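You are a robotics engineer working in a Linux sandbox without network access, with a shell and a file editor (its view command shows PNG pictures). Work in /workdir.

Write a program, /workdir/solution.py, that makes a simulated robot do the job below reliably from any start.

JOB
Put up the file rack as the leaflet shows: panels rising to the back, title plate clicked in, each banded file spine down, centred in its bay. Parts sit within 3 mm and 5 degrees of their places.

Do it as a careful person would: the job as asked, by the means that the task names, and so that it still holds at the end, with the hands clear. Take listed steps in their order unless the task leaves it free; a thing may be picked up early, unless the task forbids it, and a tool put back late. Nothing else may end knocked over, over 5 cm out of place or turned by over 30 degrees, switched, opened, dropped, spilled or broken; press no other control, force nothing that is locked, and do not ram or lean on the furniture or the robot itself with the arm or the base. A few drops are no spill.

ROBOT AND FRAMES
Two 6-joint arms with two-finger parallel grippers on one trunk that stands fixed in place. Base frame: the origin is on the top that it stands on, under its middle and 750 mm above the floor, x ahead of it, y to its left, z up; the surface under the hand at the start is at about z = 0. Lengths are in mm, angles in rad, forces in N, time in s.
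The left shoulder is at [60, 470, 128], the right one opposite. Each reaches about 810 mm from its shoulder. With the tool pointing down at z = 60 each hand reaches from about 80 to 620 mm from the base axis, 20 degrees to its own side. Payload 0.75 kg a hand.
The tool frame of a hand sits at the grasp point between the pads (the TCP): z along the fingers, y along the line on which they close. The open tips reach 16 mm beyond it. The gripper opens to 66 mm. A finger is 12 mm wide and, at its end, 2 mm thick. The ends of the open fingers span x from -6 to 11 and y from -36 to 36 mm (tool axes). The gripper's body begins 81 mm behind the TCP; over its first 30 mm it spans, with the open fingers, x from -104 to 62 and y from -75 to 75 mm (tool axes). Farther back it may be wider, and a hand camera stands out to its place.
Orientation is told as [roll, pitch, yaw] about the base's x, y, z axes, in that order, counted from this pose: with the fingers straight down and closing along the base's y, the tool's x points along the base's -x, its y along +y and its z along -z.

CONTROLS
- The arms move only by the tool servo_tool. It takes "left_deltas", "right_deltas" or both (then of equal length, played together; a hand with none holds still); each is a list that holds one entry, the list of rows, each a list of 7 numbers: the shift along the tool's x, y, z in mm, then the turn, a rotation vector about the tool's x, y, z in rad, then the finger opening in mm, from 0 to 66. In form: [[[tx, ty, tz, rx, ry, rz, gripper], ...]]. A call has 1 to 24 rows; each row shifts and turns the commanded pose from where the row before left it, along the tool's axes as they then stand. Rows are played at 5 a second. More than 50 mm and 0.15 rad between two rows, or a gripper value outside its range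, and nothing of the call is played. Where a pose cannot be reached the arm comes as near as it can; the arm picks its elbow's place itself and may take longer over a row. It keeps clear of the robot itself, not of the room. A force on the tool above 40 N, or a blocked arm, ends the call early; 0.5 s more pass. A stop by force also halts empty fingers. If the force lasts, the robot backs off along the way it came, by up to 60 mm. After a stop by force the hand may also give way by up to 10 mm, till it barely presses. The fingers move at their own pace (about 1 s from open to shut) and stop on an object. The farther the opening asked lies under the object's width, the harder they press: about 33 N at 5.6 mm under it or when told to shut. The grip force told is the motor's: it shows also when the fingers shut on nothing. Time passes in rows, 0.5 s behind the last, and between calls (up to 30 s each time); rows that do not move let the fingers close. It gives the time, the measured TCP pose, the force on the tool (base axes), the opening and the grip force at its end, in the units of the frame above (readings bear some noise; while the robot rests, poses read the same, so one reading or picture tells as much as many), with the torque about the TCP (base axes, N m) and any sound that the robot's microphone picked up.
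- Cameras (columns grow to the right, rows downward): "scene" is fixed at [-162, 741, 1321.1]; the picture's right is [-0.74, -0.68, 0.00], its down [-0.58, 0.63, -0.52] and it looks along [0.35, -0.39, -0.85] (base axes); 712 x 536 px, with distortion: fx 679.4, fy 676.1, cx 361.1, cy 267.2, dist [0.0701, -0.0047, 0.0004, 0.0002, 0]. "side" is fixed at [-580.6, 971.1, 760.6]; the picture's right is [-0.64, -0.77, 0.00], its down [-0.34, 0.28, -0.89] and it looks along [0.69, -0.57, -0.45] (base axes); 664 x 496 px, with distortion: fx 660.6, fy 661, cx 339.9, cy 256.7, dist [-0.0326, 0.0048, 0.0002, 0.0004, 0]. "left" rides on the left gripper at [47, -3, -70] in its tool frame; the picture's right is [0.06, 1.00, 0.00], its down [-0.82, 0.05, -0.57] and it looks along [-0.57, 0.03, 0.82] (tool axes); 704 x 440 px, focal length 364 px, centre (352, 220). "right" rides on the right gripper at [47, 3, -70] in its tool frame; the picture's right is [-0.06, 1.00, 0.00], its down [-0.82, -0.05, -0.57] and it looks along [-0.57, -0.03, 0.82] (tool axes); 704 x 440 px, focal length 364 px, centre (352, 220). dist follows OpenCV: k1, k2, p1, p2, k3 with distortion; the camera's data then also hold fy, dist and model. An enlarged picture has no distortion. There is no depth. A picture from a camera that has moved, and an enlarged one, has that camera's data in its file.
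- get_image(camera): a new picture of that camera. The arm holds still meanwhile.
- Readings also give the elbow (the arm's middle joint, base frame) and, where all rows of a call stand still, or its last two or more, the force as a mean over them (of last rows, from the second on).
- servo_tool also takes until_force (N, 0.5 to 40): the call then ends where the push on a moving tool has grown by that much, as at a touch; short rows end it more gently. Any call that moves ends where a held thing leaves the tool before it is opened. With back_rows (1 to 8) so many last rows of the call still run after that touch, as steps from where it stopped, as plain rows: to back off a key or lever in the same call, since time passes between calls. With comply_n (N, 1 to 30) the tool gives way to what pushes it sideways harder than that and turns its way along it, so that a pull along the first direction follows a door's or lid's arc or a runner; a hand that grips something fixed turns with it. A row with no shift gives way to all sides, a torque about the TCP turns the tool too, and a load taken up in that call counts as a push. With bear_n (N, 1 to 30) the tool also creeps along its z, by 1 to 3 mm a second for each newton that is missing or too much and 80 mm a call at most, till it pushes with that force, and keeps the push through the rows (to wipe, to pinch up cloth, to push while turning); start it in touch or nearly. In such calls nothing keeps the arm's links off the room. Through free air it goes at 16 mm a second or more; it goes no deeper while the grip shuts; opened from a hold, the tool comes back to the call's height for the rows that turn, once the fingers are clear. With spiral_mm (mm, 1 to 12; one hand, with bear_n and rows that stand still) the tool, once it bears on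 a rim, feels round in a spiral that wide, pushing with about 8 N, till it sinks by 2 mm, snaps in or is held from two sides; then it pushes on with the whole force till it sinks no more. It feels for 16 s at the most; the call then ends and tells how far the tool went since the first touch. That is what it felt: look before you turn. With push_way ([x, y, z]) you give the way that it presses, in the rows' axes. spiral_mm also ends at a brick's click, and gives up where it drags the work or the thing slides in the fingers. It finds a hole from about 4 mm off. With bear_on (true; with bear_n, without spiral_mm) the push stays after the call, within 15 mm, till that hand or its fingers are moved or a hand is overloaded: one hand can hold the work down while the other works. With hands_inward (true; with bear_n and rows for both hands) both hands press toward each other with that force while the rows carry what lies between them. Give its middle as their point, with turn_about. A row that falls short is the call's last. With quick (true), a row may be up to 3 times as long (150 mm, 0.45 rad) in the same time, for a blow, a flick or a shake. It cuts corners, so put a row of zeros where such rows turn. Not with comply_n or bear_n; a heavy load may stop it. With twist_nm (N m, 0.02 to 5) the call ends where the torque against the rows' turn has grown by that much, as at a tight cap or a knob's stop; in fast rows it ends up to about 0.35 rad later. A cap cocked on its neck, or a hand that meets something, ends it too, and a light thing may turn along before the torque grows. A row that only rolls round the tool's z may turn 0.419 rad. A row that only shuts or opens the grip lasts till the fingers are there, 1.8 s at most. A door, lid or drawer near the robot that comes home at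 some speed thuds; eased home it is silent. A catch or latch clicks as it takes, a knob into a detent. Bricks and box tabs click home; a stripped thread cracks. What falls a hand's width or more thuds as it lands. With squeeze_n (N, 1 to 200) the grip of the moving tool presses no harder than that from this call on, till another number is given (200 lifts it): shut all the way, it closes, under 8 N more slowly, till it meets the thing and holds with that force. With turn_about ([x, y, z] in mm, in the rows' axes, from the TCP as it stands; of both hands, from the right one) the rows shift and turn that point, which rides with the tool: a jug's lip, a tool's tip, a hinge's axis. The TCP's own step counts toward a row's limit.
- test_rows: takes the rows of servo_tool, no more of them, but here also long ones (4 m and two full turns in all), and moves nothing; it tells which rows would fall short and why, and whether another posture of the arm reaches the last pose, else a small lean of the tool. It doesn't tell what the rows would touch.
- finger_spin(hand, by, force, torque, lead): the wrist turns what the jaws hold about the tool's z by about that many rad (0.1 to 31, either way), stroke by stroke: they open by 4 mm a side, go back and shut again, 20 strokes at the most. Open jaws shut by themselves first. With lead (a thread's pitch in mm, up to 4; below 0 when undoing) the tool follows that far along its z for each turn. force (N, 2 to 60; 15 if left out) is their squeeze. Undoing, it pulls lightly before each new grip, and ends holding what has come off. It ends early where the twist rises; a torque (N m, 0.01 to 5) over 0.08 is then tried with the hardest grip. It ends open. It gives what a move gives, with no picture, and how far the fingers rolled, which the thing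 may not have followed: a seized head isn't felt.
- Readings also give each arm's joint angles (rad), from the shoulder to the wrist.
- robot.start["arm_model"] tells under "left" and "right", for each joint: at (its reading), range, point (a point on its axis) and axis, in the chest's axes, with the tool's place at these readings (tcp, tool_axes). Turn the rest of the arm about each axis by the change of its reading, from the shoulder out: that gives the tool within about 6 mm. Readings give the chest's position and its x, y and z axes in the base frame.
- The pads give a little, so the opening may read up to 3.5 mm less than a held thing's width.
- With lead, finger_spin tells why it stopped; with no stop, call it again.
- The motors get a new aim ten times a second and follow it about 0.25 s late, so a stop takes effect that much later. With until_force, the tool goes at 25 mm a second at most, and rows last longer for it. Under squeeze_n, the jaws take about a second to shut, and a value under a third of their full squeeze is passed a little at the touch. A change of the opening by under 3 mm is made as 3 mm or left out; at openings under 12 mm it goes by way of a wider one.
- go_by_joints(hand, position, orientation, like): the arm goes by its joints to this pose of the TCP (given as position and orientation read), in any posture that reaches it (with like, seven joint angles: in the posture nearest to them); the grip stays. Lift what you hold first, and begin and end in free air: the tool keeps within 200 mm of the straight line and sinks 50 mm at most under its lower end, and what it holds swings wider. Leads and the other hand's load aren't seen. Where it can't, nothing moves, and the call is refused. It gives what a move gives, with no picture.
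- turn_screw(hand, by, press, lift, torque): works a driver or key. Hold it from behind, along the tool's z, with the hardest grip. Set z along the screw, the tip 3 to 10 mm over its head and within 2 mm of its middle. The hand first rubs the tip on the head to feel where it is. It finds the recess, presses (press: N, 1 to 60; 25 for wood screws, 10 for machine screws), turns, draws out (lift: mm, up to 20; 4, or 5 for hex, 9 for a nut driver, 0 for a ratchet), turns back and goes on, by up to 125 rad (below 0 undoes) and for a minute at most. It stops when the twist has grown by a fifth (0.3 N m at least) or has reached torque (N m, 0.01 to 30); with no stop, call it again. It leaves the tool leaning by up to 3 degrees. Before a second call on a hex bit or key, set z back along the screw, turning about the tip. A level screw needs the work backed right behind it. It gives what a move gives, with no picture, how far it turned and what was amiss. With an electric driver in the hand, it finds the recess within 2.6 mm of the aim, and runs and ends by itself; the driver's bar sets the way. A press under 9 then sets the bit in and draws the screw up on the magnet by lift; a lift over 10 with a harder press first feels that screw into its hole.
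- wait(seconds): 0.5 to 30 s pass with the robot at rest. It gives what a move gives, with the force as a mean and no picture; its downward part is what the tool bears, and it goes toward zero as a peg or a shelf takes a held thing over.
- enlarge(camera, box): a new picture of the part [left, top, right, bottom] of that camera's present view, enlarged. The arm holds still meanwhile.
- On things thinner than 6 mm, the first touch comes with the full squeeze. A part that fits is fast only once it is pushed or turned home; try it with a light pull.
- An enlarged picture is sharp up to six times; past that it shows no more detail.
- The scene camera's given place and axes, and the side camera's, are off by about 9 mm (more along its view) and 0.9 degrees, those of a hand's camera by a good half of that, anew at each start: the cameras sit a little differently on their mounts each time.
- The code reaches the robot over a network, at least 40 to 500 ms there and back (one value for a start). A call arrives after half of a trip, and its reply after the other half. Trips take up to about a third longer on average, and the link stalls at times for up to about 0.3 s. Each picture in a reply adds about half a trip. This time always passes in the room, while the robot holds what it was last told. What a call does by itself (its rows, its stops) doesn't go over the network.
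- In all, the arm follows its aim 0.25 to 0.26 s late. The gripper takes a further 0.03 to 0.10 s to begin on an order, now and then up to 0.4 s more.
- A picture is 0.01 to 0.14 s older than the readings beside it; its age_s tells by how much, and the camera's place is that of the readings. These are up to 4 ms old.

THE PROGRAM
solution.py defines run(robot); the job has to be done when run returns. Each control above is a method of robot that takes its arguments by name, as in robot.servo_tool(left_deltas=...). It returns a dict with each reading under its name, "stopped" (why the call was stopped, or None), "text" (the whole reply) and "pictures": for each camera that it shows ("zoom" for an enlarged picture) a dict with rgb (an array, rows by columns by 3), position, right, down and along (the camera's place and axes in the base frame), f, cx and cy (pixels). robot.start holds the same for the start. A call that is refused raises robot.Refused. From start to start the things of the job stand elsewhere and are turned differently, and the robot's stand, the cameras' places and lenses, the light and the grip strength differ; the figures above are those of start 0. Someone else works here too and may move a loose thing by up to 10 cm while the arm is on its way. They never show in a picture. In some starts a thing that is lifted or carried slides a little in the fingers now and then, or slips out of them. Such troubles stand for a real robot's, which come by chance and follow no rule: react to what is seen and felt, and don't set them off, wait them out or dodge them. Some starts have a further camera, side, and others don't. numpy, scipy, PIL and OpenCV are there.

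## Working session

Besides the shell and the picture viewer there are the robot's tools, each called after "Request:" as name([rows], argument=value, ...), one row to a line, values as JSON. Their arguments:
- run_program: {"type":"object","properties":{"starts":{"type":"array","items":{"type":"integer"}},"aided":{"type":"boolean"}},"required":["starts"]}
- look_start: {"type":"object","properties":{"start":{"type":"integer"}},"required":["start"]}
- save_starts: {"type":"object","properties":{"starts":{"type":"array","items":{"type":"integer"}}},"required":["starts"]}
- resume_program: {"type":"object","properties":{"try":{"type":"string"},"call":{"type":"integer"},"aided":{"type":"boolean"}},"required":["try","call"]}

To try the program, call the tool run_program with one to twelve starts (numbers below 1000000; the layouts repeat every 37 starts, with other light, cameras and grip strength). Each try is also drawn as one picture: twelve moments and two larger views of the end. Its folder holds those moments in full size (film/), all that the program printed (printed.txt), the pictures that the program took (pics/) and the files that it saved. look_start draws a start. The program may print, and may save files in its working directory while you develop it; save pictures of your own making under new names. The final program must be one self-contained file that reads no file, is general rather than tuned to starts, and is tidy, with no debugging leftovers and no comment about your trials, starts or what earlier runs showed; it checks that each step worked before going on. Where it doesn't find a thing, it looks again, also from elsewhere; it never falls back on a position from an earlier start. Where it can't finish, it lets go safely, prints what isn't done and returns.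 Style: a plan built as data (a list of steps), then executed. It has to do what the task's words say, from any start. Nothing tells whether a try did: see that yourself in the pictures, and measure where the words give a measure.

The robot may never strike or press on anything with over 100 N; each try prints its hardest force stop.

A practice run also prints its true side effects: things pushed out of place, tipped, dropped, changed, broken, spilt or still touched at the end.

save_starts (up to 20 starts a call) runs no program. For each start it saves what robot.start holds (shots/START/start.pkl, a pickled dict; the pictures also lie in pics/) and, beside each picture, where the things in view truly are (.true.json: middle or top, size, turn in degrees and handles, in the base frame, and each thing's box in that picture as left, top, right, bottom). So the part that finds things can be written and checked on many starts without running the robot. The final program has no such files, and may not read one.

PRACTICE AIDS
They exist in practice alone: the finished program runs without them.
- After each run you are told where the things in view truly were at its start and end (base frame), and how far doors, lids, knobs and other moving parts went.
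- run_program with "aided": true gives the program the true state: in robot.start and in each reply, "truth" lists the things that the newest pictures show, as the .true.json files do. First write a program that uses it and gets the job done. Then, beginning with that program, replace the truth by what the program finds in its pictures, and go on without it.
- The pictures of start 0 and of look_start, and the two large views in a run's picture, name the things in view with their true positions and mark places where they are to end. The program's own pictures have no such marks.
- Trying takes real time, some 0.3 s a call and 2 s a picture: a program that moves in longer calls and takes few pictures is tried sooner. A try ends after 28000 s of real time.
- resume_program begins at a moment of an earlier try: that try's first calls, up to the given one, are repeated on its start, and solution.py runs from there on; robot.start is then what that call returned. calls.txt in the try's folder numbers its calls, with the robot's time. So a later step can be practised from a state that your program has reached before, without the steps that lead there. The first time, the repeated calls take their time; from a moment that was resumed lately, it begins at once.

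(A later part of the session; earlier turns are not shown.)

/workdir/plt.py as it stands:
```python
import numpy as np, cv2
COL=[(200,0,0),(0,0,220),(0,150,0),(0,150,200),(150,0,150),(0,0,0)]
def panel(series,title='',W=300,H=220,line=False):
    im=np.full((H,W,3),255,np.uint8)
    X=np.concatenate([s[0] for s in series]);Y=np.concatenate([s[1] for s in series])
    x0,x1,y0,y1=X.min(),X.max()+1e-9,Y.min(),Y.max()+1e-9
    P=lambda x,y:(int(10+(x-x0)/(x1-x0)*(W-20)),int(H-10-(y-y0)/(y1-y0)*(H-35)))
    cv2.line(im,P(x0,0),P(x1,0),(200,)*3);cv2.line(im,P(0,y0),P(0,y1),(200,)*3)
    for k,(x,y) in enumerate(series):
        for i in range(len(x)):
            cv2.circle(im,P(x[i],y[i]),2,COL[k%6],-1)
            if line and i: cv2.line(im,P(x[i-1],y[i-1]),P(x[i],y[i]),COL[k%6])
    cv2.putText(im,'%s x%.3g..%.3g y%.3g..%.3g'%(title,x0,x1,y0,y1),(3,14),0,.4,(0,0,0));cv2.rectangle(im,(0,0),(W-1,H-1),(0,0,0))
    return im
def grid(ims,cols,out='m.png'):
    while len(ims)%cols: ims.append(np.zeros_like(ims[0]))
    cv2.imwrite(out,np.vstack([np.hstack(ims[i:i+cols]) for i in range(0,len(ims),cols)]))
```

```bash
cd /workdir && cat src/b_arm.py src/c_view.py
```

```text
# ---------------------------------------------------------------- the arms

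class Arm:
    """One arm: its kinematics, its reading errors and moves that allow for joint friction.

    Joint angles are counted so that both arms look alike. True angles are the
    read ones plus `offset`; all poses given to or by this class are true ones.
    """

    UPPER, CRANK, FORE, HAND = 300.15, 59.57, 300.05, 199.83
    LOW = np.array([-3.0, -1.78, 0.3, -3.0, 0.12, -3.0])
    HIGH = np.array([3.0, 1.19, 3.05, 3.0, 2.16, 3.0])
    MIRROR = np.array([-1, 1, 1, -1, 1, -1])
    SIGHT = np.array([-np.sin(28 * DEG), 0, np.cos(28 * DEG)])
    # Weights of the terms of `lag_terms` (first sag, then friction), and how far they may be off.
    LAG = np.array([-4, 17, 5.5, 6.5, 1, 9, 2.3, 2.2, 6.6, 8.5, 6.9, 1.7, 3.3, 2.3]) * 1e-3
    LAG_SPREAD = np.array([2, 2, 2, 2, 2, 2, 1, 0.4, 1.5, 1.2, 1, 0.4, 0.7, 0.5]) * 1e-3

    def __init__(self, robot, side):
        start = robot.start
        self.robot, self.side = robot, side
        self.shoulder = np.round(np.add(start["arm_model"][side]["point"][1], start["chest position"]))
        self.offset = np.zeros(6)
        self.load = self.in_hand = None
        self.read(start)
        self.opening = float(np.clip(self.gap, 0, 66))
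        self.mount = self.told_mount = inv(self.pose) @ camera_pose(start["pictures"][side])
        self.lag = self.LAG.copy()
        self.aim = self.command(self.angles, np.zeros(6))
        self.doubt = np.diag(np.r_[spreads(2, 0.3), self.LAG_SPREAD] ** 2)

    def frames(self, q):
        """Poses of the upper arm and the forearm, both at the elbow, and of the tool."""
        upper = shift(*self.shoulder) @ turn("z", q[0]) @ turn("y", q[1]) @ shift(self.CRANK, 0, self.UPPER)
        fore = upper @ turn("y", q[2])
        return upper, fore, (fore @ shift(z=self.FORE) @ turn("z", q[3]) @ turn("y", q[4]) @ turn("z", q[5])
                             @ shift(z=self.HAND))

    def solids(self, path=None):
        """The links and the hand as (pose, solid): as they stand, or with one pose for each step of a path."""
        upper, fore, tool = (self.frames(self.angles + self.offset) if path is None
                             else np.array([self.frames(q) for q in path]).swapaxes(0, 1))
        gap = round(self.load.thickness if self.load else self.opening)
        return [(upper, UPPER_ARM), (fore, FOREARM)] + [(tool, solid) for solid in HAND_BODY + fingers(gap)]

    def fk(self, q):
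        return self.frames(q)[2]

    def ik(self, T):
        """Joint angles for a tool pose. Beyond reach the elbow's angle falls below its limit."""
        w = T[:3, 3] - self.HAND * T[:3, 2] - self.shoulder
        upper, crank = np.hypot(self.UPPER, self.CRANK), np.arctan2(self.CRANK, self.UPPER)
        cosine = (w @ w - upper ** 2 - self.FORE ** 2) / (2 * upper * self.FORE)
        bend = np.arccos(np.clip(cosine, -1, 1))
        q0 = np.arctan2(w[1], w[0])
        q1 = (np.arctan2(np.hypot(w[0], w[1]), w[2]) - crank
              - np.arctan2(self.FORE * np.sin(bend), upper + self.FORE * np.cos(bend)))
        q2 = bend + crank
        R = (turn("z", q0) @ turn("y", q1 + q2))[:3, :3].T @ T[:3, :3]
        return np.array([q0, q1, q2 - max(0.0, cosine - 1), np.arctan2(R[1, 2], R[0, 2]),
                         np.arccos(np.clip(R[2, 2], -1, 1)), np.arctan2(R[2, 1], -R[2, 0])])

    def slack(self, q):
        """How far true joint angles stay inside their ranges (negative: outside)."""
        return np.minimum(q - self.offset - self.LOW, self.HIGH - q + self.offset)

    def reaches(self, T, margin=0.04):
        return self.slack(self.ik(T)).min() > margin

    def read(self, reply):
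        """Take in a reply: the coarse joint readings are refined by the finer tool position."""
        self.reply = reply
        q = np.delete(reply[self.side + "_joint angles"], 2) * (1 if self.side == "right" else self.MIRROR)
        here = self.fk(q)[:3, 3]
        J = np.array([self.fk(q + d)[:3, 3] - here for d in np.eye(6) * 1e-4]).T / 1e-4
        self.angles = q + J.T @ np.linalg.solve(J @ J.T + 1e4 * np.eye(3), reply[self.side + "_position"] - here)
        self.gap = reply[self.side + "_finger_gap"]
        self.force = np.array(reply[self.side + "_force"], float)
        if self.load:
            self.load.pose = self.pose @ self.in_hand

    @property
    def pose(self):
        return self.fk(self.angles + self.offset)

    def lag_terms(self, q, ways):
        """The terms by which joints come to rest off their command, having moved in these directions."""
        _, fore, tool = self.frames(q)
        elbow, wrist, tcp = ((point - self.shoulder) @ [np.cos(q[0]), np.sin(q[0]), 0] / 300
                             for point in (fore[:3, 3], tool[:3, 3] - self.HAND * tool[:3, 2], tool[:3, 3]))
        droop = np.cross(tool[:3, 2], [0, 0, -1]) @ (fore @ turn("z", q[3]))[:3, :3]
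        terms = np.zeros((6, len(self.LAG)))
        terms[[1, 1, 1, 2, 2, 3, 4], range(7)] = 1, wrist, tcp - wrist, 1, wrist - elbow, droop[2], droop[1]
        terms[[0, 1, 1, 2, 3, 4, 5], range(7, 14)] = -ways[[0, 1, 1, 2, 3, 4, 5]] * [1, 1, wrist, 1, 1, 1, 1]
        return terms

    def command(self, q, ways):
        return self.fk(q - self.lag_terms(q, ways) @ self.lag)

    def blur(self, mm, degrees):
        """Grow less sure of the pose that the controller aims at."""
        self.doubt[:6, :6] += np.diag(spreads(mm, degrees) ** 2)

    def learn(self, ways, trusted):
        """A Kalman filter's update of the controller's aim and the lag's weights, after a free move."""
        q, terms = self.ik(self.aim), self.lag_terms(self.angles, ways)
        J = np.array([self.ik(self.aim @ to_pose(d)) - q for d in np.eye(6) * 1e-5]).T / 1e-5
        noise = J * spreads(0.3, 0.11) ** 2 @ J.T + np.diag(np.where(trusted, 1e-3, 0.02) ** 2)
        H = np.c_[J, terms]
        gain = self.doubt @ H.T @ np.linalg.inv(H @ self.doubt @ H.T + noise)
        step = gain @ (self.angles - q - terms @ self.lag)
        self.aim, self.lag = self.aim @ to_pose(step[:6]), self.lag + step[6:]
        self.doubt = self.doubt - gain @ H @ self.doubt

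    def send(self, aims, **options):
        """Play commanded poses, one a row."""
        rows = [[*map(float, to_vector(inv(a) @ b)), float(self.opening)] for a, b in zip([self.aim, *aims], aims)]
        self.read(self.robot.servo_tool(**{self.side + "_deltas": [rows]}, **options))
        back, carry = inv(aims[-1]) @ self.aim, np.eye(len(self.doubt))
        carry[:3, :3] = carry[3:6, 3:6] = back[:3, :3]
        carry[:3, 3:6] = np.cross(back[:3, 3], back[:3, :3], axis=0)
        self.doubt = carry @ self.doubt @ carry.T
        far = np.sqrt(way_length(self.aim, aims[-1]) / 300)
        self.blur(0.2 + far * (1.0 if self.load else 0.4), 0.04 + far * (0.15 if self.load else 0.05))
        self.aim = aims[-1]
        if self.reply["stopped"] or "out of reach" in self.reply["text"]:
            self.aim = self.fk(self.angles)
            self.blur(6, 1)
            raise Trouble(f"the {self.side} arm was stopped: {self.reply['stopped'] or 'no way there'}")

    def drive(self, path, free=True, **options):
        """Go through read joint angles, each joint led by as much as it will lag."""
        path = np.vstack([self.angles, path])
        ways = np.clip(np.diff(path, axis=0) / 6e-4, -1, 1)
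        aims = [self.aim]
        for aim in map(self.command, [*path, path[-1]], [ways[0], *ways, ways[-1]]):
            last, parts = aims[-1], int(way_length(aims[-1], aim) / 48) + 1
            aims += [blend(last, aim, (k + 1) / parts) for k in range(parts)]
        for k in range(1, len(aims), 24):
            self.send(aims[k:k + 24], **options)
        DRIVES.append((self.side, path, self.angles.copy(), free))  # DEV
        if free:
            self.learn(ways[-1], (ways[-1] * (path[-1] - path[-5:])).max(0) > 0.002)

    def route(self, poses, counts=None, about=np.eye(4)):
        """Closely spaced true joint angles through the poses; the frame `about` moves on straight lines."""
        path, back = [self.ik(poses[0])], inv(about)
        for A, B, count in zip(poses, poses[1:], counts or step_counts(poses, 15)):
            step = to_vector(inv(A @ about) @ B @ about)
            path += [self.ik(A @ about @ to_pose(step * (k + 1) / count) @ back) for k in range(count)]

    def follow(self, path, pace=40.0, free=True, **options):
        """Move along a route by about `pace` mm a row at most, easing in and out of each call."""
        if self.slack(path[1:]).min() < -0.03:
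            raise Trouble(f"the {self.side} arm cannot reach {np.round(self.fk(path[-1])[:3, 3])}")
        poses = [self.fk(q) for q in path]
        marks = np.cumsum([0] + [max(way_length(a, b), 250 * abs(p - q).max(), 1e-3)
                                 for a, b, p, q in zip(poses, poses[1:], path, path[1:])])
        calls = int(marks[-1] / (15 * pace)) + 1
        for call in range(calls):
            for rows in range(1, 21):
                eased = np.cumsum(np.minimum(np.minimum(np.arange(1, rows + 1), np.arange(rows, 0, -1)), 4))
                if eased[-1] * pace / 4 >= marks[-1] / calls:
                    break
            where = (call + eased / eased[-1]) / calls * marks[-1]
            self.drive(np.array([np.interp(where, marks, joint) for joint in path.T]).T - self.offset,
                       free, **options)

    def miss(self, T):
        """How far the tool is from a pose, in mm; a degree counts as 2 mm."""
        step = to_vector(inv(self.pose) @ T)
        return max(norm(step[:3]), 2 * norm(step[3:]) / DEG)

    def go(self, *poses, pace=40.0, within=None, free=True):
        """Go through the poses, then close in on the last one until it is met within so many mm."""
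        self.follow(self.route([self.pose, *poses]), pace, free)
        for _ in range(4):
            if within is None or self.miss(poses[-1]) < within:
                break
            self.follow(self.route([self.pose, poses[-1]]), pace)

    def grip(self, opening, **options):
        self.opening = opening
        self.send([self.aim] * 2, **options)

    def gaze(self, eye, target, yaw):
        """The tool pose at which the camera, from `eye`, sees the target between the fingers."""
        way = np.subtract(target, eye) / norm(np.subtract(target, eye))
        across = [-np.sin(yaw), np.cos(yaw), 0]
        T = np.eye(4)
        T[:3, :3] = Rotation.align_vectors([way, across], [self.SIGHT, [0, 1, 0]], [np.inf, 1])[0].as_matrix()
        T[:3, 3] = eye - T[:3, :3] @ self.mount[:3, 3]
        return T

    def take(self, thing, in_hand):
        """Note that the hand now bears a thing, or with None, that it no longer does."""
        change = (thing.weight if thing else 0) - (self.load.weight if self.load else 0)
        self.load, self.in_hand = thing, in_hand
        self.aim = shift(z=-0.7 * change) @ self.aim
        self.blur(0.4 * abs(change), 0.08 * abs(change))


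# ---------------------------------------------------------------- pictures

def camera_pose(picture):
    U, _, V = np.linalg.svd(np.c_[picture["right"], picture["down"], picture["along"]])
    T = shift(*picture["position"])
    T[:3, :3] = U @ V
    return T


def sample(image, uv):
    """Image values at a two-dimensional array of pixels."""
    uv = np.clip(uv, -1e4, 1e4).astype(np.float32)
    return cv2.remap(image, uv[..., 0], uv[..., 1], cv2.INTER_LINEAR, borderMode=cv2.BORDER_REPLICATE)


def shades(rgb):
    """Colours on a scale that does not depend on the strength of the light."""
    return np.log(rgb + 18)


def tint(rgb):
    """High where the colour is strong, low on white and grey."""
    rgb = cv2.GaussianBlur(rgb, (0, 0), 0.7)
    return -np.log((rgb.min(2, keepdims=True) + 25) / (rgb.max(2, keepdims=True) + 35) ** 0.6)


class View:
    """A picture from a hand's camera, with the joint angles at which it was taken."""

    def __init__(self, picture, arm, others=()):
        self.rgb = np.asarray(picture["rgb"], np.float32)
        self.f, self.centre = picture["f"], np.array([picture["cx"], picture["cy"]]) - 0.5
        self.size = np.array(self.rgb.shape[1::-1])
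        self.arm, self.gap, self.others = arm, round(arm.gap), list(others)
        self.angles = arm.ik(camera_pose(picture) @ inv(arm.told_mount))
        self.images, self.maps = {}, {}

    @property
    def pose(self):
        return self.arm.fk(self.angles + self.arm.offset) @ self.arm.mount

    def project(self, points):
        """Pixels of points that are given in the camera's frame."""
        return self.f * points[..., :2] / np.maximum(points[..., 2:], 1.0) + self.centre

    def image(self, kind):
        if kind not in self.images:
            self.images[kind] = kind(self.rgb)
        return self.images[kind]

    def free(self):
        """The pixels that the hand's own fingers leave free."""
        if "free" not in self.images:
            mask = np.zeros(self.size[::-1], np.uint8)
            mask[3:-3, 3:-3] = 1
            for finger in fingers(self.gap):
                points = apply(inv(self.arm.mount), finger.points)
                hull = cv2.convexHull(self.project(points[points[:, 2] > 15]).astype(np.int32))
                cv2.fillConvexPoly(mask, hull, 0)
                cv2.polylines(mask, [hull], True, 0, int(0.09 * self.f))
            self.images["free"] = mask
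        return self.images["free"]

    def index(self, uv):
        u, v = (np.clip(uv[..., k] + 0.5, 0, self.size[k] - 1).astype(np.int32) for k in (0, 1))
        return v, u

    def sees(self, points, solids):
        """Which points of the room are in the picture and not behind one of the (pose, solid) pairs."""
        camera = self.pose
        seen = self.free()[self.index(self.project(apply(inv(camera), points)))] > 0
        for pose, solid in [*solids, *self.others]:
            seen &= ~solid.hides(apply(inv(pose), points), apply(inv(pose), camera[:3, 3]))
        return seen

    def edge_maps(self, kind, spread):
        """How clearly an edge lies within `spread` pixels: 16 ways of growing brighter, then 8 of any change."""
        if (kind, 0) not in self.maps:
            image = cv2.GaussianBlur(self.image(kind), (0, 0), 1.1).reshape(*self.rgb.shape[:2], -1)
            gy, gx = np.gradient(image, axis=(0, 1))
            mx, my, xx, xy, yy = (g.mean(2) for g in (gx, gy, gx * gx, gx * gy, gy * gy))
            maps = []
            for k in range(24):
                c, s = np.float32([np.cos(k * np.pi / 8), np.sin(k * np.pi / 8)])
                across = np.sqrt(abs(c * c * xx + 2 * c * s * xy + s * s * yy)) if k > 15 else c * mx + s * my
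                r = np.maximum(across - 2 * np.sqrt(abs(s * s * xx - 2 * c * s * xy + c * c * yy)) - 0.003, 0)
                step = round(1.3 * float(s)), round(1.3 * float(c))
                crest = (across >= np.roll(across, step, (0, 1))) & (across >= np.roll(across, np.negative(step), (0, 1)))
                maps.append((255 * crest * r / (r + 0.008)).astype(np.uint8))
            self.maps[kind, 0] = maps
        if (kind, spread) not in self.maps:
            disc = cv2.getStructuringElement(cv2.MORPH_ELLIPSE, (2 * spread + 1,) * 2)
            maps = np.array([cv2.GaussianBlur(cv2.dilate(m, disc), (0, 0), 0.3 + 0.4 * spread)
                             for m in self.maps[kind, 0]])
            maps[:, self.free() == 0] = 40 + 12 * min(spread, 5)
            self.maps[kind, spread] = maps
        return self.maps[kind, spread]

    def scores(self, edges, kind, poses, tolerance):
        """How well the edge samples match the picture at each of many poses, from 0 to 1."""
        poses = (inv(self.pose) @ poses).astype(np.float32)
        points, along, outward = (np.einsum("nij,mj->nmi", poses[:, :3, :3], edges[:, k:k + 3].astype(np.float32),
                                            optimize=True) for k in (0, 3, 6))
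        points += poses[:, None, :3, 3]
        normal = np.cross(points, along)
        normal *= np.sign((normal * outward).sum(-1, keepdims=True))
        way = np.round(np.arctan2(normal[..., 1], normal[..., 0]) * 8 / np.pi).astype(int)
        way = np.where(edges[:, 9] != 0, (way + 8 * (edges[:, 9] < 0)) % 16, 16 + way % 8)
        spread = int(np.clip(round(tolerance * self.f / max(np.median(points[..., 2]), 150)), 1, 14))
        return self.edge_maps(kind, spread)[(way, *self.index(self.project(points)))].mean(1) / 255

    def find_edges(self, edges, kind, reach):
        """Search across each edge sample (camera frame): the pixels found, the normals, which count."""
        uv = self.project(edges[:, :3])
        normal = np.cross(edges[:, :3], edges[:, 3:6])
        normal = normal[:, :2] * np.sign((normal * edges[:, 6:9]).sum(1, keepdims=True) + 1e-9)
        normal /= norm(normal, axis=1, keepdims=True) + 1e-9
        s = np.arange(-np.ceil(reach) - 3, np.ceil(reach) + 3.01, 0.5)
        line, along = uv[:, None] + normal[:, None] * s[:, None], normal[:, None, ::-1] * [-1, 1]
        profile = np.mean([sample(self.image(kind), line + k * along) for k in (-2, -1, 0, 1, 2)], axis=0)
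        profile = np.exp(profile.reshape(len(uv), len(s), -1))
        slope = 2 * gaussian_filter1d(profile / profile.mean(1, keepdims=True), 1.6, axis=1, order=1)
        strength = np.where(edges[:, 9:] != 0, edges[:, 9:] * slope.mean(2), np.sqrt((slope ** 2).mean(2)))
        crest = (strength >= np.roll(strength, 1, 1)) & (strength >= np.roll(strength, -1, 1)) & (strength > 0.008)
        worth = (crest * np.sqrt(abs(strength)) * np.exp(-(s / reach) ** 2))[:, 6:-6]
        i, best = np.arange(len(uv)), 6 + worth.argmax(1)
        before, peak, after = strength[i, best - 1], strength[i, best], strength[i, best + 1]
        found = s[best] + 0.25 * np.clip((before - after) / np.minimum(before - 2 * peak + after, -1e-9), -1, 1)
        return uv + normal * found[:, None], normal, worth.max(1) > 0


def distinct(found, score, apart, count):
    """The best few rows of a search that differ from each other by more than `apart` somewhere."""
    kept = []
    for k in range(len(found)):
        if len(kept) < count and all((abs(found[k] - found[j]) > apart).any() for j in kept):
            kept.append(k)
    return found[kept], score[kept]


def search(sights, kind, place, spans, steps, keep=60):
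    """Scan a grid of parameters, narrowing in on those whose pose `place(x)` matches best.

    A sight is a view with the edge samples to look for. Gives parameters and scores, best first.
    """
    steps = np.array(steps, float)
    found = np.array(list(product(*(np.arange(-round(span / step), round(span / step) + 1) * step
                                    for span, step in zip(spans, steps)))))
    around = np.array(list(product((-1, 0, 1), repeat=len(steps))))
    while True:
        thin = max(1, int(max(len(edges) for _, edges in sights) * len(found) / 2e6))
        score = np.concatenate([np.mean([view.scores(edges[::thin], kind, place(part), 0.6 * steps[0])
                                         for view, edges in sights], axis=0)
                                for part in np.array_split(found, len(found) // 8000 + 1)])
        order = np.argsort(-score)
        if steps[0] <= 1:
            return found[order], score[order]
        steps /= 2
        best = found[order[:keep * (4 if steps[0] > 2 else 1)]]
        found = np.unique((best[:, None] + around * steps).reshape(-1, len(steps)).round(6), axis=0)


def fit(sights, kind, poses, spreads, reaches=(4, 3, 2, 1.5), start=0.0):
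    """Adjust parameters until the edge samples lie on the pictures' edges.

    `poses(x)` gives, for each sight, the samples' frame as seen from the camera; `spreads` tells
    how far each parameter may be from zero. Gives them, and for each sight the share that fits.
    """
    x, spreads = np.zeros(len(spreads)) + start, np.array(spreads, float)
    for reach in reaches:
        now, nudged = poses(x), [poses(x + d) for d in np.diag(1e-4 * spreads)]
        rows, shares = [], []
        for k, (view, edges) in enumerate(sights):
            here = moved(now[k], edges)
            scale = max(1.0, 0.6 * view.f / np.median(here[:, 2]))
            found, normal, good = view.find_edges(here, kind, reach * scale)
            errors = np.array([((view.project(apply(P[k], edges[:, :3])) - found) * normal).sum(1) / scale
                               for P in [now, *nudged]])
            rows.append(np.c_[errors[0], 1e4 * (errors[1:] - errors[0]).T,
                              np.full(len(edges), min(1.0, 60 / len(edges)))][good])
            shares.append(np.mean(good & (abs(errors[0]) < 1.0)))
        rows = np.vstack(rows)
        error, J, step = rows[:, 0], rows[:, 1:-1], np.zeros(len(x))
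        for _ in range(5):
            weight = rows[:, -1] / (1 + ((error + J @ step) / (0.3 * reach)) ** 2) ** 2 / 0.6 ** 2
            step = -np.linalg.solve((J.T * weight) @ J + np.eye(len(x)), (J.T * weight) @ error + x / spreads)
        x += step * spreads
    return x, np.array(shares)
```

```bash
cd /workdir && cat src/d_things.py src/e_calib.py
```

```text
# ---------------------------------------------------------------- the things of the job

BASE_TOP, TENON = 28.0, 20.0
SLOTS = (100.0, 60.0, 20.0, -20.0, -60.0)
TITLE_SLOT = -104.5


class Thing:
    """A rigid thing. Upright parts have x along their length and the origin under their middle."""

    def __init__(self, name, solids, edges, length=0.0, height=0.0, thickness=0.0, weight=0.0):
        self.name, self.solids, self.edges = name, solids, edges
        self.length, self.height, self.thickness, self.weight = length, height, thickness, weight
        self.pose = None

    def clear_edges(self, eye):
        """The edge samples that stand apart as seen from a point: of a plate's narrow rim, the outer ones."""
        if not self.thickness:
            return self.edges
        way = eye - self.edges[:, :3]
        way /= norm(way, axis=1, keepdims=True)
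        rim = self.edges[:, 6:9] * [1, 0, 1]
        rim, face = (way * rim).sum(1) / norm(rim, axis=1), way[:, 1] * self.edges[:, 7]
        return self.edges[(rim * face <= 0) | ((face > 0) & (rim * self.thickness > 3.5))]

    @property
    def corners(self):
        return apply(self.pose, corners(*np.c_[self.edges[:, :3].min(0), self.edges[:, :3].max(0)]))


def make_base():
    edges = [rectangle(x, BASE_TOP, 3.8, 60.8, 1) for x in SLOTS]
    edges += [rectangle(TITLE_SLOT, BASE_TOP, 3.9, 35.9, 1), rectangle(0, BASE_TOP, 120, 120, 0, 8)]
    return Thing("base", [box((-120, 120), (-120, 120), (0, BASE_TOP))], np.vstack(edges))


def plate_edges(outline, thickness, step):
    """The edges of both faces of a plate whose outline (x, z) runs anticlockwise."""
    edges = []
    for (x0, z0), (x1, z1) in zip(outline, outline[1:] + outline[:1]):
        for y in (-thickness / 2, thickness / 2):
            edges.append(edge((x0, y, z0), (x1, y, z1), (z1 - z0, np.sign(y), x0 - x1), 0, step))
    return np.vstack(edges)


def make_panel(height, radius=30.0):
    arc = [(75 - radius + radius * np.cos(a), height - radius + radius * np.sin(a))
           for a in np.linspace(0, np.pi / 2, 7)]
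    half = [(60, 0), (60, TENON), (75, TENON), *arc]
    outline = half + [(-x, z) for x, z in half[::-1]]
    solids = [Solid([(x, y, z) for x, z in outline[2:-2] for y in (-3, 3)]), box((-60, 60), (-3, 3), (0, TENON + 1))]
    return Thing(f"panel {height} mm high", solids, plate_edges(outline, 6, 6), 150, height, 6, height / 180)


def make_title():
    outline = [(35, 0), (35, 34), (-35, 34), (-35, 0)]
    ends = [edge((x, -3, 34), (x, 3, 34), (x, 0, 0), 0, 2) for x in (-35, 35)]
    return Thing("title plate", [box((-35, 35), (-3, 3), (0, 34))], np.vstack([plate_edges(outline, 6, 4), *ends]),
                 70, 34, 6, 0.5)


def make_file(colour):
    outline = [(180, 0), (180, 235), (-180, 235), (-180, 0)]
    return Thing(f"{colour} file", [box((-180, 180), (-9, 9), (0, 235))], plate_edges(outline, 18, 9),
                 360, 235, 18, 4.5)


def on_desk(centre):
    """Poses for rows of (dx, dy, yaw): `centre` shifted, and turned about its own upright."""
    def place(rows):
        poses = np.tile(np.eye(4), (len(rows), 1, 1))
        poses[:, :3, :3] = Rotation.from_rotvec(rows[:, 2:3] * [0, 0, 1]).as_matrix() @ centre[:3, :3]
        poses[:, :3, 3] = centre[:3, 3] + rows[:, :3] * [1, 1, 0]
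        return poses
    return place


def in_plane(pose, pivot):
    """Poses for rows of (dx, dz, tilt): an upright part shifted in its plane and turned about a point of it."""
    return lambda rows: pose @ np.array([shift(x, 0, z) @ shift(*pivot) @ turn("y", tilt) @ inv(shift(*pivot))
                                         for x, z, tilt in rows])


# ---------------------------------------------------------------- calibration

FINGER_LINES = [((8, 33, 16), (-0.3, 33, 16)), ((-2.5, 33.2, 13.2), (-20, 37.7, -40)),
                ((3, 35.4, -6.6), (8.8, 38.1, -35)), ((0.1, 35.4, -7.3), (-10.7, 38.05, -40)),
                ((8.6, 36.3, 14), (16.7, 52.5, -25))]
FINGER_EDGES = np.vstack([edge(np.multiply(a, (1, s, 1)), np.multiply(b, (1, s, 1)), (1, s, 0), 0, dist(a, b) / 14)
                          for s in (-1, 1) for a, b in FINGER_LINES])
OFFSET_SPREADS = np.array([1.5, 0.7, 0.7, 3, 2, 3]) * DEG


def fit_mount(view):
    """How the camera sits on its hand, from the edges of the open fingers: the share that fits, the pose."""
    view = copy(view)
    view.images, view.maps = {"free": np.ones(view.size[::-1], np.uint8)}, {}
    told, sights, results = view.arm.told_mount, [(view, FINGER_EDGES)], []
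    tool = view.pose @ inv(told)
    found = search(sights, shades, lambda rows: tool @ np.array([shift(*-row) for row in rows]),
                   (14, 12, 18), (2, 2, 2), 20)
    for row in distinct(*found, 1.5, 4)[0]:
        rough = shift(*row) @ told
        x, shares = fit(sights, shades, lambda x: [inv(rough @ to_pose(x))], spreads(3, 0.4), (4, 3, 2, 1.5, 1))
        results.append((shares[0], to_vector(inv(told) @ rough @ to_pose(x))))
    return max(results, key=lambda result: result[0])


def calibrate_mount(arm, views):
    good = list(islice((x for share, x in map(fit_mount, views) if share > 0.92), 3))
    if not good:
        raise Trouble(f"the {arm.side} camera does not make out its fingers")
    arm.mount = arm.told_mount @ to_pose(np.median(good, axis=0))


def sight_base(view, base, near, span, solids=()):
    """The base in one picture, whatever the camera's errors: the share that fits, its pose there, its edges."""
    place, results = on_desk(near), []
    found, _ = search([(view, base.edges)], shades, place, (span, span, 12 * DEG), (8, 8, 4 * DEG))
    for pitch in (0, -40, 40):
        rough = place(found[:1])[0] @ shift(pitch, 0, BASE_TOP)
        edges = base.edges[view.sees(apply(rough @ shift(z=-BASE_TOP), base.edges[:, :3]), solids)]
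        if len(edges) > 0.45 * len(base.edges):
            def seen(x):
                return [inv(view.pose) @ rough @ to_pose(x) @ shift(z=-BASE_TOP)]
            x, shares = fit([(view, edges)], shades, seen, spreads(15, 4), (8, 6, 4, 3, 2, 1.5))
            results.append((shares[0], seen(x)[0], edges))
    return max(results, key=lambda result: result[0], default=(0, None, None))


def calibrate_joints(sightings):
    """Find the joints' reading errors from sightings (view, base in the view, edges). Gives the base's pose."""
    mounts = {view.arm: view.arm.mount for view, _, _ in sightings}
    rough = sightings[0][0].pose @ sightings[0][1]
    scale = np.r_[100, 100, 1, np.tile(np.r_[OFFSET_SPREADS, spreads(0.6, 0.15)], len(mounts))]

    def base_pose(x):
        return flat_pose(*(x[:3] + [rough[0, 3], rough[1, 3], yaw_of(rough)]))

    def poses(x):
        for (arm, mount), part in zip(mounts.items(), x[3:].reshape(-1, 12)):
            arm.offset, arm.mount = part[:6], mount @ to_pose(part[6:])
        return [inv(view.pose) @ base_pose(x) for view, _, _ in sightings]

    def errors(x):
        return np.concatenate([x] + [(view.project(apply(a, edges[::15, :3])) - view.project(apply(b, edges[::15, :3]))).ravel()
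                                     for a, (view, b, edges) in zip(poses(x * scale), sightings)])

    x = least_squares(errors, np.zeros(len(scale)), loss="soft_l1").x * scale
    x, shares = fit([(view, edges) for view, _, edges in sightings], shades, poses, scale, (4, 3, 2, 1.5, 1.5), x)
    poses(x)
    return base_pose(x), shares
```

```bash
cd /workdir && cat src/f_desk.py src/x_dev.py e5.py dev.py
```

```text
# ---------------------------------------------------------------- looking and travelling

class Desk:
    """What is known of the desk, and the ways in which the arms look at it and travel over it."""

    def __init__(self, robot):
        self.robot = robot
        self.left, self.right = Arm(robot, "left"), Arm(robot, "right")
        self.base = make_base()
        self.things = [self.base]
        self.fixed = [(np.eye(4), solid) for solid in MAST + [box((-200, 900), (-900, 900), (-50, 0))]]
        self.fixed += [(shift(*arm.shoulder), PEDESTAL) for arm in (self.left, self.right)]
        self.unknown = [(np.eye(4), box((140, 900), (-900, 900), (0, 245)))]

    def other(self, arm):
        return self.right if arm is self.left else self.left

    def solids(self, *but):
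        return [(thing.pose, solid) for thing in self.things if thing.pose is not None and thing not in but
                for solid in thing.solids]

    def room(self, arm, path, enough=30.0, but=()):
        """The free space round an arm and its load, at each step of a path."""
        upper, fore, *hand = arm.solids(path)
        load = [(hand[0][0] @ arm.in_hand, solid) for solid in arm.load.solids] if arm.load else []
        others = self.solids(arm.load, *but) + self.unknown + self.fixed + self.other(arm).solids()
        least = clearances([fore, *hand, *load], others, enough)
        return np.minimum(least, clearances(load, [upper, fore], enough)) if load else least

    def plan(self, arm, poses, freedom):
        """Bend a way through the poses until it is within reach and has room; its ends stay. None if it fails."""
        about = arm.in_hand @ shift(z=arm.load.height / 2) if arm.load else np.eye(4)
        counts, back = step_counts(poses, 30), inv(about)
        ends = self.room(arm, [arm.ik(poses[0]), arm.ik(poses[-1])])
        steps = np.arange(sum(counts) + 1)
        wanted = np.minimum(np.minimum(ends[0] + 5 * steps, ends[1] + 5 * steps[::-1]), 30)

        def bent(x):
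            return [poses[0], *(T @ about @ to_pose(v * freedom) @ back for T, v in zip(poses[1:], x.reshape(-1, 6))),
                    poses[-1]]

        def faults(x):
            path = arm.route(bent(x), counts, about)
            return np.r_[x, np.maximum(wanted - self.room(arm, path), 0) / 4,
                         np.maximum([0.2, 0.1, 0.25, 0.2, 0.1, 0.2] - arm.slack(path), 0).ravel() * 25,
                         np.maximum(abs(np.diff(path, axis=0)) - 0.25, 0).ravel() * 10]

        x = np.zeros(6 * (len(poses) - 2))
        if len(x) and faults(x).max() > 0.5:
            x = least_squares(faults, x, diff_step=None, ftol=0.02, max_nfev=25).x
        path = arm.route(bent(x), [3 * count for count in counts], about)
        roomy = (self.room(arm, path) > np.minimum(np.repeat(wanted, 3)[1:-1] - 6, 14)).all()
        return path if roomy and arm.slack(path[3:]).min() > 0 and abs(np.diff(path, axis=0)).max() < 0.4 else None

    def travel(self, arm, goal, ways=(), pace=40.0):
        """Take the hand to a pose by the first way that works: given ones, direct ones, or by its rest pose."""
        start, rest = arm.pose, self.rest_pose(arm)
        freedom = np.array([50, 50, 50, 10 * DEG, 2 * DEG, 15 * DEG]) if arm.load else spreads(50, 15)
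        thirds = [blend(start, goal, s) for s in (1 / 3, 2 / 3)]
        for vias in [*ways, thirds, [shift(z=100) @ T for T in thirds],
                     [blend(start, rest, 0.5), rest, blend(rest, goal, 0.5)]]:
            path = self.plan(arm, [start, *vias, goal], freedom)
            if path is not None:
                return arm.follow(path, pace)
        raise Trouble(f"the {arm.side} arm finds no free way to {np.round(goal[:3, 3])}")

    def rest_pose(self, arm):
        return tool_pose((260, 0.9 * arm.shoulder[1], 340), 0, -10 * DEG)

    def rest(self, arm):
        self.travel(arm, self.rest_pose(arm))

    def vantage(self, arm, eye, target, yaw):
        """A pose with room and within reach that looks at the target from as near to `eye` as may be."""
        home = np.array([170, 0.7 * arm.shoulder[1], 420])
        for s, more in product(np.arange(0, 1.01, 0.05), (0, 20, -20)):
            T = arm.gaze(eye + s * (home - eye), target, yaw + more * DEG)
            if arm.reaches(T, 0.12) and self.room(arm, [arm.ik(T)])[0] >= 25:
                return T
        raise Trouble(f"the {arm.side} camera has no view of {np.round(target)}")

    def look(self, arm, eye, target, yaw=0.0):
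        self.travel(arm, self.vantage(arm, np.array(eye, float), target, yaw))
        return self.shoot(arm)

    def shoot(self, arm, points=None):
        """A picture from a hand's camera; with points, an enlarged one that takes them in."""
        others = self.other(arm).solids()
        if points is None:
            return View(self.robot.get_image(camera=arm.side)["pictures"][arm.side], arm, others)
        whole = self.robot.start["pictures"][arm.side]
        size = np.array(whole["rgb"].shape[1::-1])
        seen = apply(inv(arm.pose @ arm.mount), points)
        uv = np.clip(whole["f"] * seen[:, :2] / np.maximum(seen[:, 2:], 1) + size / 2, 0, size)
        half = size / 2 * np.clip(((np.ptp(uv, axis=0) + 24) / size).max(), 1 / 5, 1)
        middle = np.clip((uv.min(0) + uv.max(0)) / 2, half, size - half)
        frame = [int(round(v)) for v in (*(middle - half), *(middle + half))]
        return View(self.robot.enlarge(camera=arm.side, box=frame)["pictures"]["zoom"], arm, others)

    def visible(self, view, thing):
        """The thing's edge samples that the view should show."""
        edges = thing.clear_edges(apply(inv(thing.pose), view.pose[:3, 3]))
        return edges[view.sees(apply(thing.pose, edges[:, :3]), self.solids())]

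    def locate(self, views, thing, place, spans, steps):
        """Move a thing to the best of the poses `place(rows)`. Gives the score."""
        sights = [(view, edges) for view in views if len(edges := self.visible(view, thing)) >= 8]
        if not sights:
            return 0.0
        found, score = search(sights, shades, place, spans, steps)
        thing.pose = place(found[:1])[0]
        return score[0]

    def measure(self, views, freedoms, reaches=(6, 4, 3, 2, 1.5)):
        """Refine the poses of things, each as far as its freedom allows. Gives the share that fits for each."""
        things, stands = list(freedoms), sorted({tuple(view.angles.round(3)) for view in views})
        pairs = [(view, thing, edges) for view in views for thing in things
                 if len(edges := self.visible(view, thing)) >= 8]
        if not pairs:
            return dict.fromkeys(things, 0.0)
        cameras = {view: (view.pose, len(things) + stands.index(tuple(view.angles.round(3)))) for view in views}

        def placed(thing, x):
            top = shift(z=thing.height)
            return thing.pose @ top @ to_pose(x.reshape(-1, 6)[things.index(thing)]) @ inv(top)

        def poses(x):
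            return [inv(cameras[view][0] @ to_pose(x.reshape(-1, 6)[cameras[view][1]])) @ placed(thing, x)
                    for view, thing, _ in pairs]

        scale = np.concatenate([*freedoms.values(), *[spreads(1.2, 0.3)] * len(stands)]) + 1e-6
        x, shares = fit([(view, edges) for view, _, edges in pairs], shades, poses, scale, reaches)
        result = {}
        for thing in things:
            counts = np.array([len(edges) * (one is thing) for _, one, edges in pairs])
            result[thing] = shares @ counts / max(counts.sum(), 30)
            thing.pose = placed(thing, x)
        for arm in (self.left, self.right):
            if arm.load in things:
                arm.in_hand = inv(arm.pose) @ arm.load.pose
        for view in views:
            view.shifted = cameras[view][0] @ to_pose(x.reshape(-1, 6)[cameras[view][1]])
        return result

# ---- development helpers
import pickle,time
np.set_printoptions(precision=2,suppress=True,linewidth=200)
class Rec:
    def __init__(s,robot): s._r=robot; s.start=robot.start; s.Refused=robot.Refused; s.log=[]; s.truth={}; s._t(robot.start); s.n=0
    def _t(s,r):
        for t in r.get('truth',[]): s.truth[t['name']]=t
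    def __getattr__(s,name):
        def f(**k):
            r=getattr(s._r,name)(**k); s._t(r); s.n+=1
            s.log.append(dict(n=s.n,name=name,args=k,r={a:b for a,b in r.items() if a!='pictures'}))
            ex=[l for l in r['text'].split('\n') if not l.startswith(('left_','right_','time','chest','left joints','right joints','taken','stops so far')) and 'f, cx' not in l]
            if ex and name!='test_rows': print('   #%d'%s.n,ex)
            return r
        return f
    def save(s): pickle.dump(s.log,open('log.pkl','wb'))
    def tr(s,*names):
        for n,t in s.truth.items():
            if any(n.startswith(x) for x in names): print('   TRUE',n,t['centre'],t.get('yaw'),t.get('tilt'),t.get('foot_top_z'))
    def T(s,name):
        t=[t for n,t in s.truth.items() if n.startswith(name)][0]; return flat_pose(*t['centre'][:2],(t['yaw']+90)*DEG)
def fmt(T):
    return '%s %s'%(T[:3,3].round(1),np.degrees(Rotation.from_matrix(T[:3,:3]@DOWN[:3,:3]).as_euler('xyz')).round(1))
def fv(v): return '%s %s'%(np.round(v[:3],2),np.degrees(v[3:]).round(2))
DRIVES=[]
def run(robot):
    rb=Rec(robot); D=Desk(rb); B=rb.T('slotted'); y=B[1,3]; L,R,base=D.left,D.right,D.base
    T0=time.process_time()
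    D.rest(R)
    VL=[D.look(L,(190,yy,390),(320,yy,100)) for yy in (B[1,3]+380,B[1,3]+250)]
    VL+=[D.look(L,np.add((320,y,0),d),(320,y,28),yaw*DEG) for d,yaw in (((-110,60,390),0),((-130,-30,380),35),((-60,90,390),70),((-190,60,380),-50),((-10,170,380),-90))]
    D.rest(L)
    VR=[D.look(R,np.add((320,y,0),d),(320,y,28),yaw*DEG) for d,yaw in (((-190,-120,380),-10),((-130,-150,390),40),((-20,-170,390),100),((-220,-60,380),60),((-60,-130,390),20))]
    calibrate_mount(L,VL); calibrate_mount(R,VR)
    Z=[(v,*sight_base(v,base,B,24)) for v in VL[2:]+VR]; base.pose,sh=calibrate_joints([(v,P,e) for v,s,P,e in Z if s>.8]); print(sh,base.pose[:2,3]-B[:2,3],time.process_time()-T0)
    off=base.pose@inv(B); H=dict(tallest=170,tall=150,medium=130,low=110,lowest=90); P=[]
    for n,h in H.items():
        p=make_panel(h); p.pose=off@rb.T(n+' rack')@shift(z=5); P.append(p)
    for c in ('orange','yellow','blue','purple'):
        f=make_file(c); f.pose=off@rb.T(c)@shift(z=8); D.things.append(f)
    D.things+=P; D.unknown=[]
    KEEP=[]; eye=(110,y-130,340)
    D.look(R,eye,(350,y,60),20*DEG)
    def shots(p,sx): return [D.shoot(R,p.corners),D.shoot(R,base.corners),D.shoot(R,apply(base.pose,corners((sx-45,sx+25),(-80,80),(28,60))))]
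    try:
      for p,sx in list(zip(P,SLOTS)):
        lean=(20 if y<60 else 10)*DEG
        G=p.pose@tool_pose((-35,0,p.height-8),0,-lean); L.grip(34)
        D.travel(L,shift(z=max(40,205-G[2,3]))@G); L.go(shift(z=30)@G,within=1.5); L.go(G,pace=15,within=1.5); L.grip(0)
        L.load=p; ih=to_vector(inv(p.pose)@L.pose@inv(tool_pose((0,0,0),0,0)))
        L.in_hand=inv(tool_pose((ih[0],0,ih[2]),0,ih[4]))
        L.go(shift(z=25)@L.pose,pace=10); L.go(shift(z=140)@L.pose,pace=30)
        def slot(): return base.pose@shift(sx,0,BASE_TOP)@turn('z',-90*DEG)
        def seat(z,inset=0,b=0): return slot()@shift(inset-60,0,z)@turn('y',-b*DEG)@shift(60)@inv(L.in_hand)
        def corner(): return apply(inv(slot())@p.pose,(-60,0,0))+[60,0,0]
        D.travel(L,seat(25),[[shift(-30,100,120)@seat(25),shift(-10,30,70)@seat(25)]])
        L.go(seat(8,4,4),pace=10)
        p0=p.pose.copy(); V=shots(p,sx); sc=D.locate(V[:1],p,in_plane(p.pose,(-35,0,p.height)),(12,8,6*DEG),(4,4,2*DEG))
        FR={base:np.array([5,5,0,0,0,.03]),p:np.array([3,2,3,.01,.03,.015])}
        s=D.measure(V,FR); print(p.height,round(sc,2),np.array(list(s.values())),'dp',fv(to_vector(inv(p0)@p.pose)),corner())
        if p.height in(170,110):
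            for e,yaw in (((60,y-60,250),10),((250,y-200,380),60),((150,y-20,420),0)):
                try: D.travel(R,D.vantage(R,np.array(e,float),(370,y,60),yaw*DEG)); V+=shots(p,sx)
                except Trouble as t: print(t)
            s=D.measure(V,FR); print('   multi',np.array(list(s.values())),corner()); KEEP.append(('obs',V,p.pose.copy(),base.pose.copy(),p.height,[(T,S.points) for T,S in L.solids()]))
            D.travel(R,D.vantage(R,np.array(eye,float),(350,y,60),20*DEG))
        for k in range(5):
            for j in range(4):
                L.go(seat(3,4,4),pace=10); c=corner()
                if abs(c[1]-.4)<.7 and c[2]>1: break
            q=L.ik(L.aim); r=dist(apply(p.pose,(-60,0,0))[:2],L.shoulder[:2]); dq=(c[2]+4)/r+L.drag[1]
            def cmd(*ds): L.send([L.fk(q+[a,b,0,0,0,0]) for a,b in ds]); return corner()
            c1=cmd(*[(0,dq*s) for s in (.5,.7,.8,.9,1)]); c2=c1
            if c1[2]>-2.5: c2=cmd(*[(a/r,dq) for a in (1.5,2.5,3.5,4.5,5,1,-.5,-1.5,-2.5,-3.5,-4.5,-5,-1,0)],(0,dq+2/r))
            print('   ',j,c,c1,c2,L.force)
            if c2[2]<-2.5: break
        else: break
        L.go(seat(-5,-2.5,4),seat(-6,-2.5,2),seat(-11,-1,0),pace=3,learn=False); c=corner(); L.go(seat(-23),pace=5,learn=False); print('    in',c,corner(),L.force)
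        L.load=None; L.grip(24); L.go(L.pose@shift(z=-50),pace=15); rb.get_image(camera='scene'); t=rb.truth[list(H)[P.index(p)]+' rack panel']; print('    ',t['centre'],t['tilt'],t['foot_top_z'])
    except Trouble as t: print(t)
    for k in KEEP:
        for v in k[1]: v.cam=v.pose; v.mask=v.free(); v.arm=None; v.images={}; v.maps={}; v.others=[]
    pickle.dump([(k[0],[v.__dict__ for v in k[1]],*k[2:]) for k in KEEP],open('keep.pkl','wb')); pickle.dump(DRIVES,open('drives.pkl','wb'))
import glob,pickle,json,os
src=''.join(open(f).read() for f in sorted(glob.glob('/workdir/src/[a-x]*.py')))
exec(compile(src,'src','exec'))
class Fake:
    Refused=RuntimeError
    def __init__(s,n): s.start=pickle.load(open(f'/workdir/shots/{n}/start.pkl','rb'))
import time
def dataset(d):
    st,V,tr=pickle.load(open(f'/workdir/runs/{d}/views.pkl','rb'))
    rb=Fake(0); rb.start=st; A={s:Arm(rb,s) for s in ('left','right')}; out=[]
    for tag,side,gap,p in V:
        A[side].gap=gap; v=View(p,A[side]); v.tag=tag; out.append(v)
    return A,out,tr
def draw(v,items,scale=1,mask=False):
    im=np.ascontiguousarray(v.rgb.astype(np.uint8)[...,::-1])
    if mask: im[v.free()==0]//=2
    im=cv2.resize(im,None,fx=scale,fy=scale,interpolation=cv2.INTER_CUBIC)
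    for k,P in enumerate(items):
        for u in (v.project(apply(inv(v.pose),P))+.5)*scale-.5:
            if abs(u).max()<5000: cv2.circle(im,(int(u[0]*16),int(u[1]*16)),12,[(0,255,0),(255,0,255),(255,255,0),(0,0,255),(0,255,255)][k%5],-1,cv2.LINE_AA,4)
    return im
from plt import grid
def calibrated(d):
    A,V,tr=dataset(d); f=f'/workdir/runs/{d}/cal.pkl'; base=make_base()
    if not os.path.exists(f):
        for a in A.values(): calibrate_mount(a,[v for v in V if v.arm is a])
        c=tr['slotted rack base']['centre']; Z=[]
        for v in V:
            if v.tag in('base','find'):
                sh,P,e=sight_base(v,base,flat_pose(c[0]+10,c[1]-20,0),72); print(round(sh,2),end=' ')
                if sh>.75: Z.append((v,P,e))
        B,sh=calibrate_joints(Z); print(sh,B[:2,3]-c[:2])
        pickle.dump((B,[(a.offset,a.mount) for a in A.values()]),open(f,'wb'))
    base.pose,Q=pickle.load(open(f,'rb'))
    for a,(o,m) in zip(A.values(),Q): a.offset,a.mount=o,m
    for v in V: v.images={}
    return A,V,tr,base
DS=['011_start20','011_start26','011_start32','011_start1','011_start23']
class Sim(Fake):
    """kinematic stand-in: follows rows exactly"""
    def __init__(s,n):
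        Fake.__init__(s,n); s.arms={k:Arm(s,k) for k in ('left','right')}; s.rows=0
    def servo_tool(s,**k):
        r={'stopped':None,'text':''}
        for side,a in s.arms.items():
            for row in k.get(side+'_deltas',[[]])[0]: a.aim=a.aim@to_pose(row[:6]); a.gap=row[6]; s.rows+=1
            q0=a.angles; q=a.ik(a.aim); q=q+a.lag_terms(q,np.sign(q-q0)*(side+"_deltas" in k))@a.lag; a.angles=q; r[side+'_joint angles']=np.insert(q*(1 if side=='right' else a.MIRROR),2,0); r[side+'_position']=a.fk(q)[:3,3]; r[side+'_finger_gap']=a.gap; r[side+'_force']=[0,0,0]
        return r
def truth(s):
    T={}
    for f in glob.glob(f'/workdir/shots/{s}/pics/*.true.json'):
        for t in json.load(open(f))['things']: T[t['name']]=t
    return T
def tpose(T,name,z=0):
    t=[t for n,t in T.items() if n.startswith(name)][0]; return flat_pose(*t['centre'][:2],(t['yaw']+90)*DEG)@shift(z=z)
STARTS=sorted(map(int,os.listdir('/workdir/shots')))
class Loose(View):
    def __init__(s,d): s.__dict__.update(d); s.images={'free':s.mask}
    pose=property(lambda s:s.__dict__.get('shifted',s.cam))
def keep(d): return [(k[0],[Loose(v) for v in k[1]],*k[2:]) for k in pickle.load(open(f'/workdir/runs/{d}/keep.pkl','rb'))]
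```

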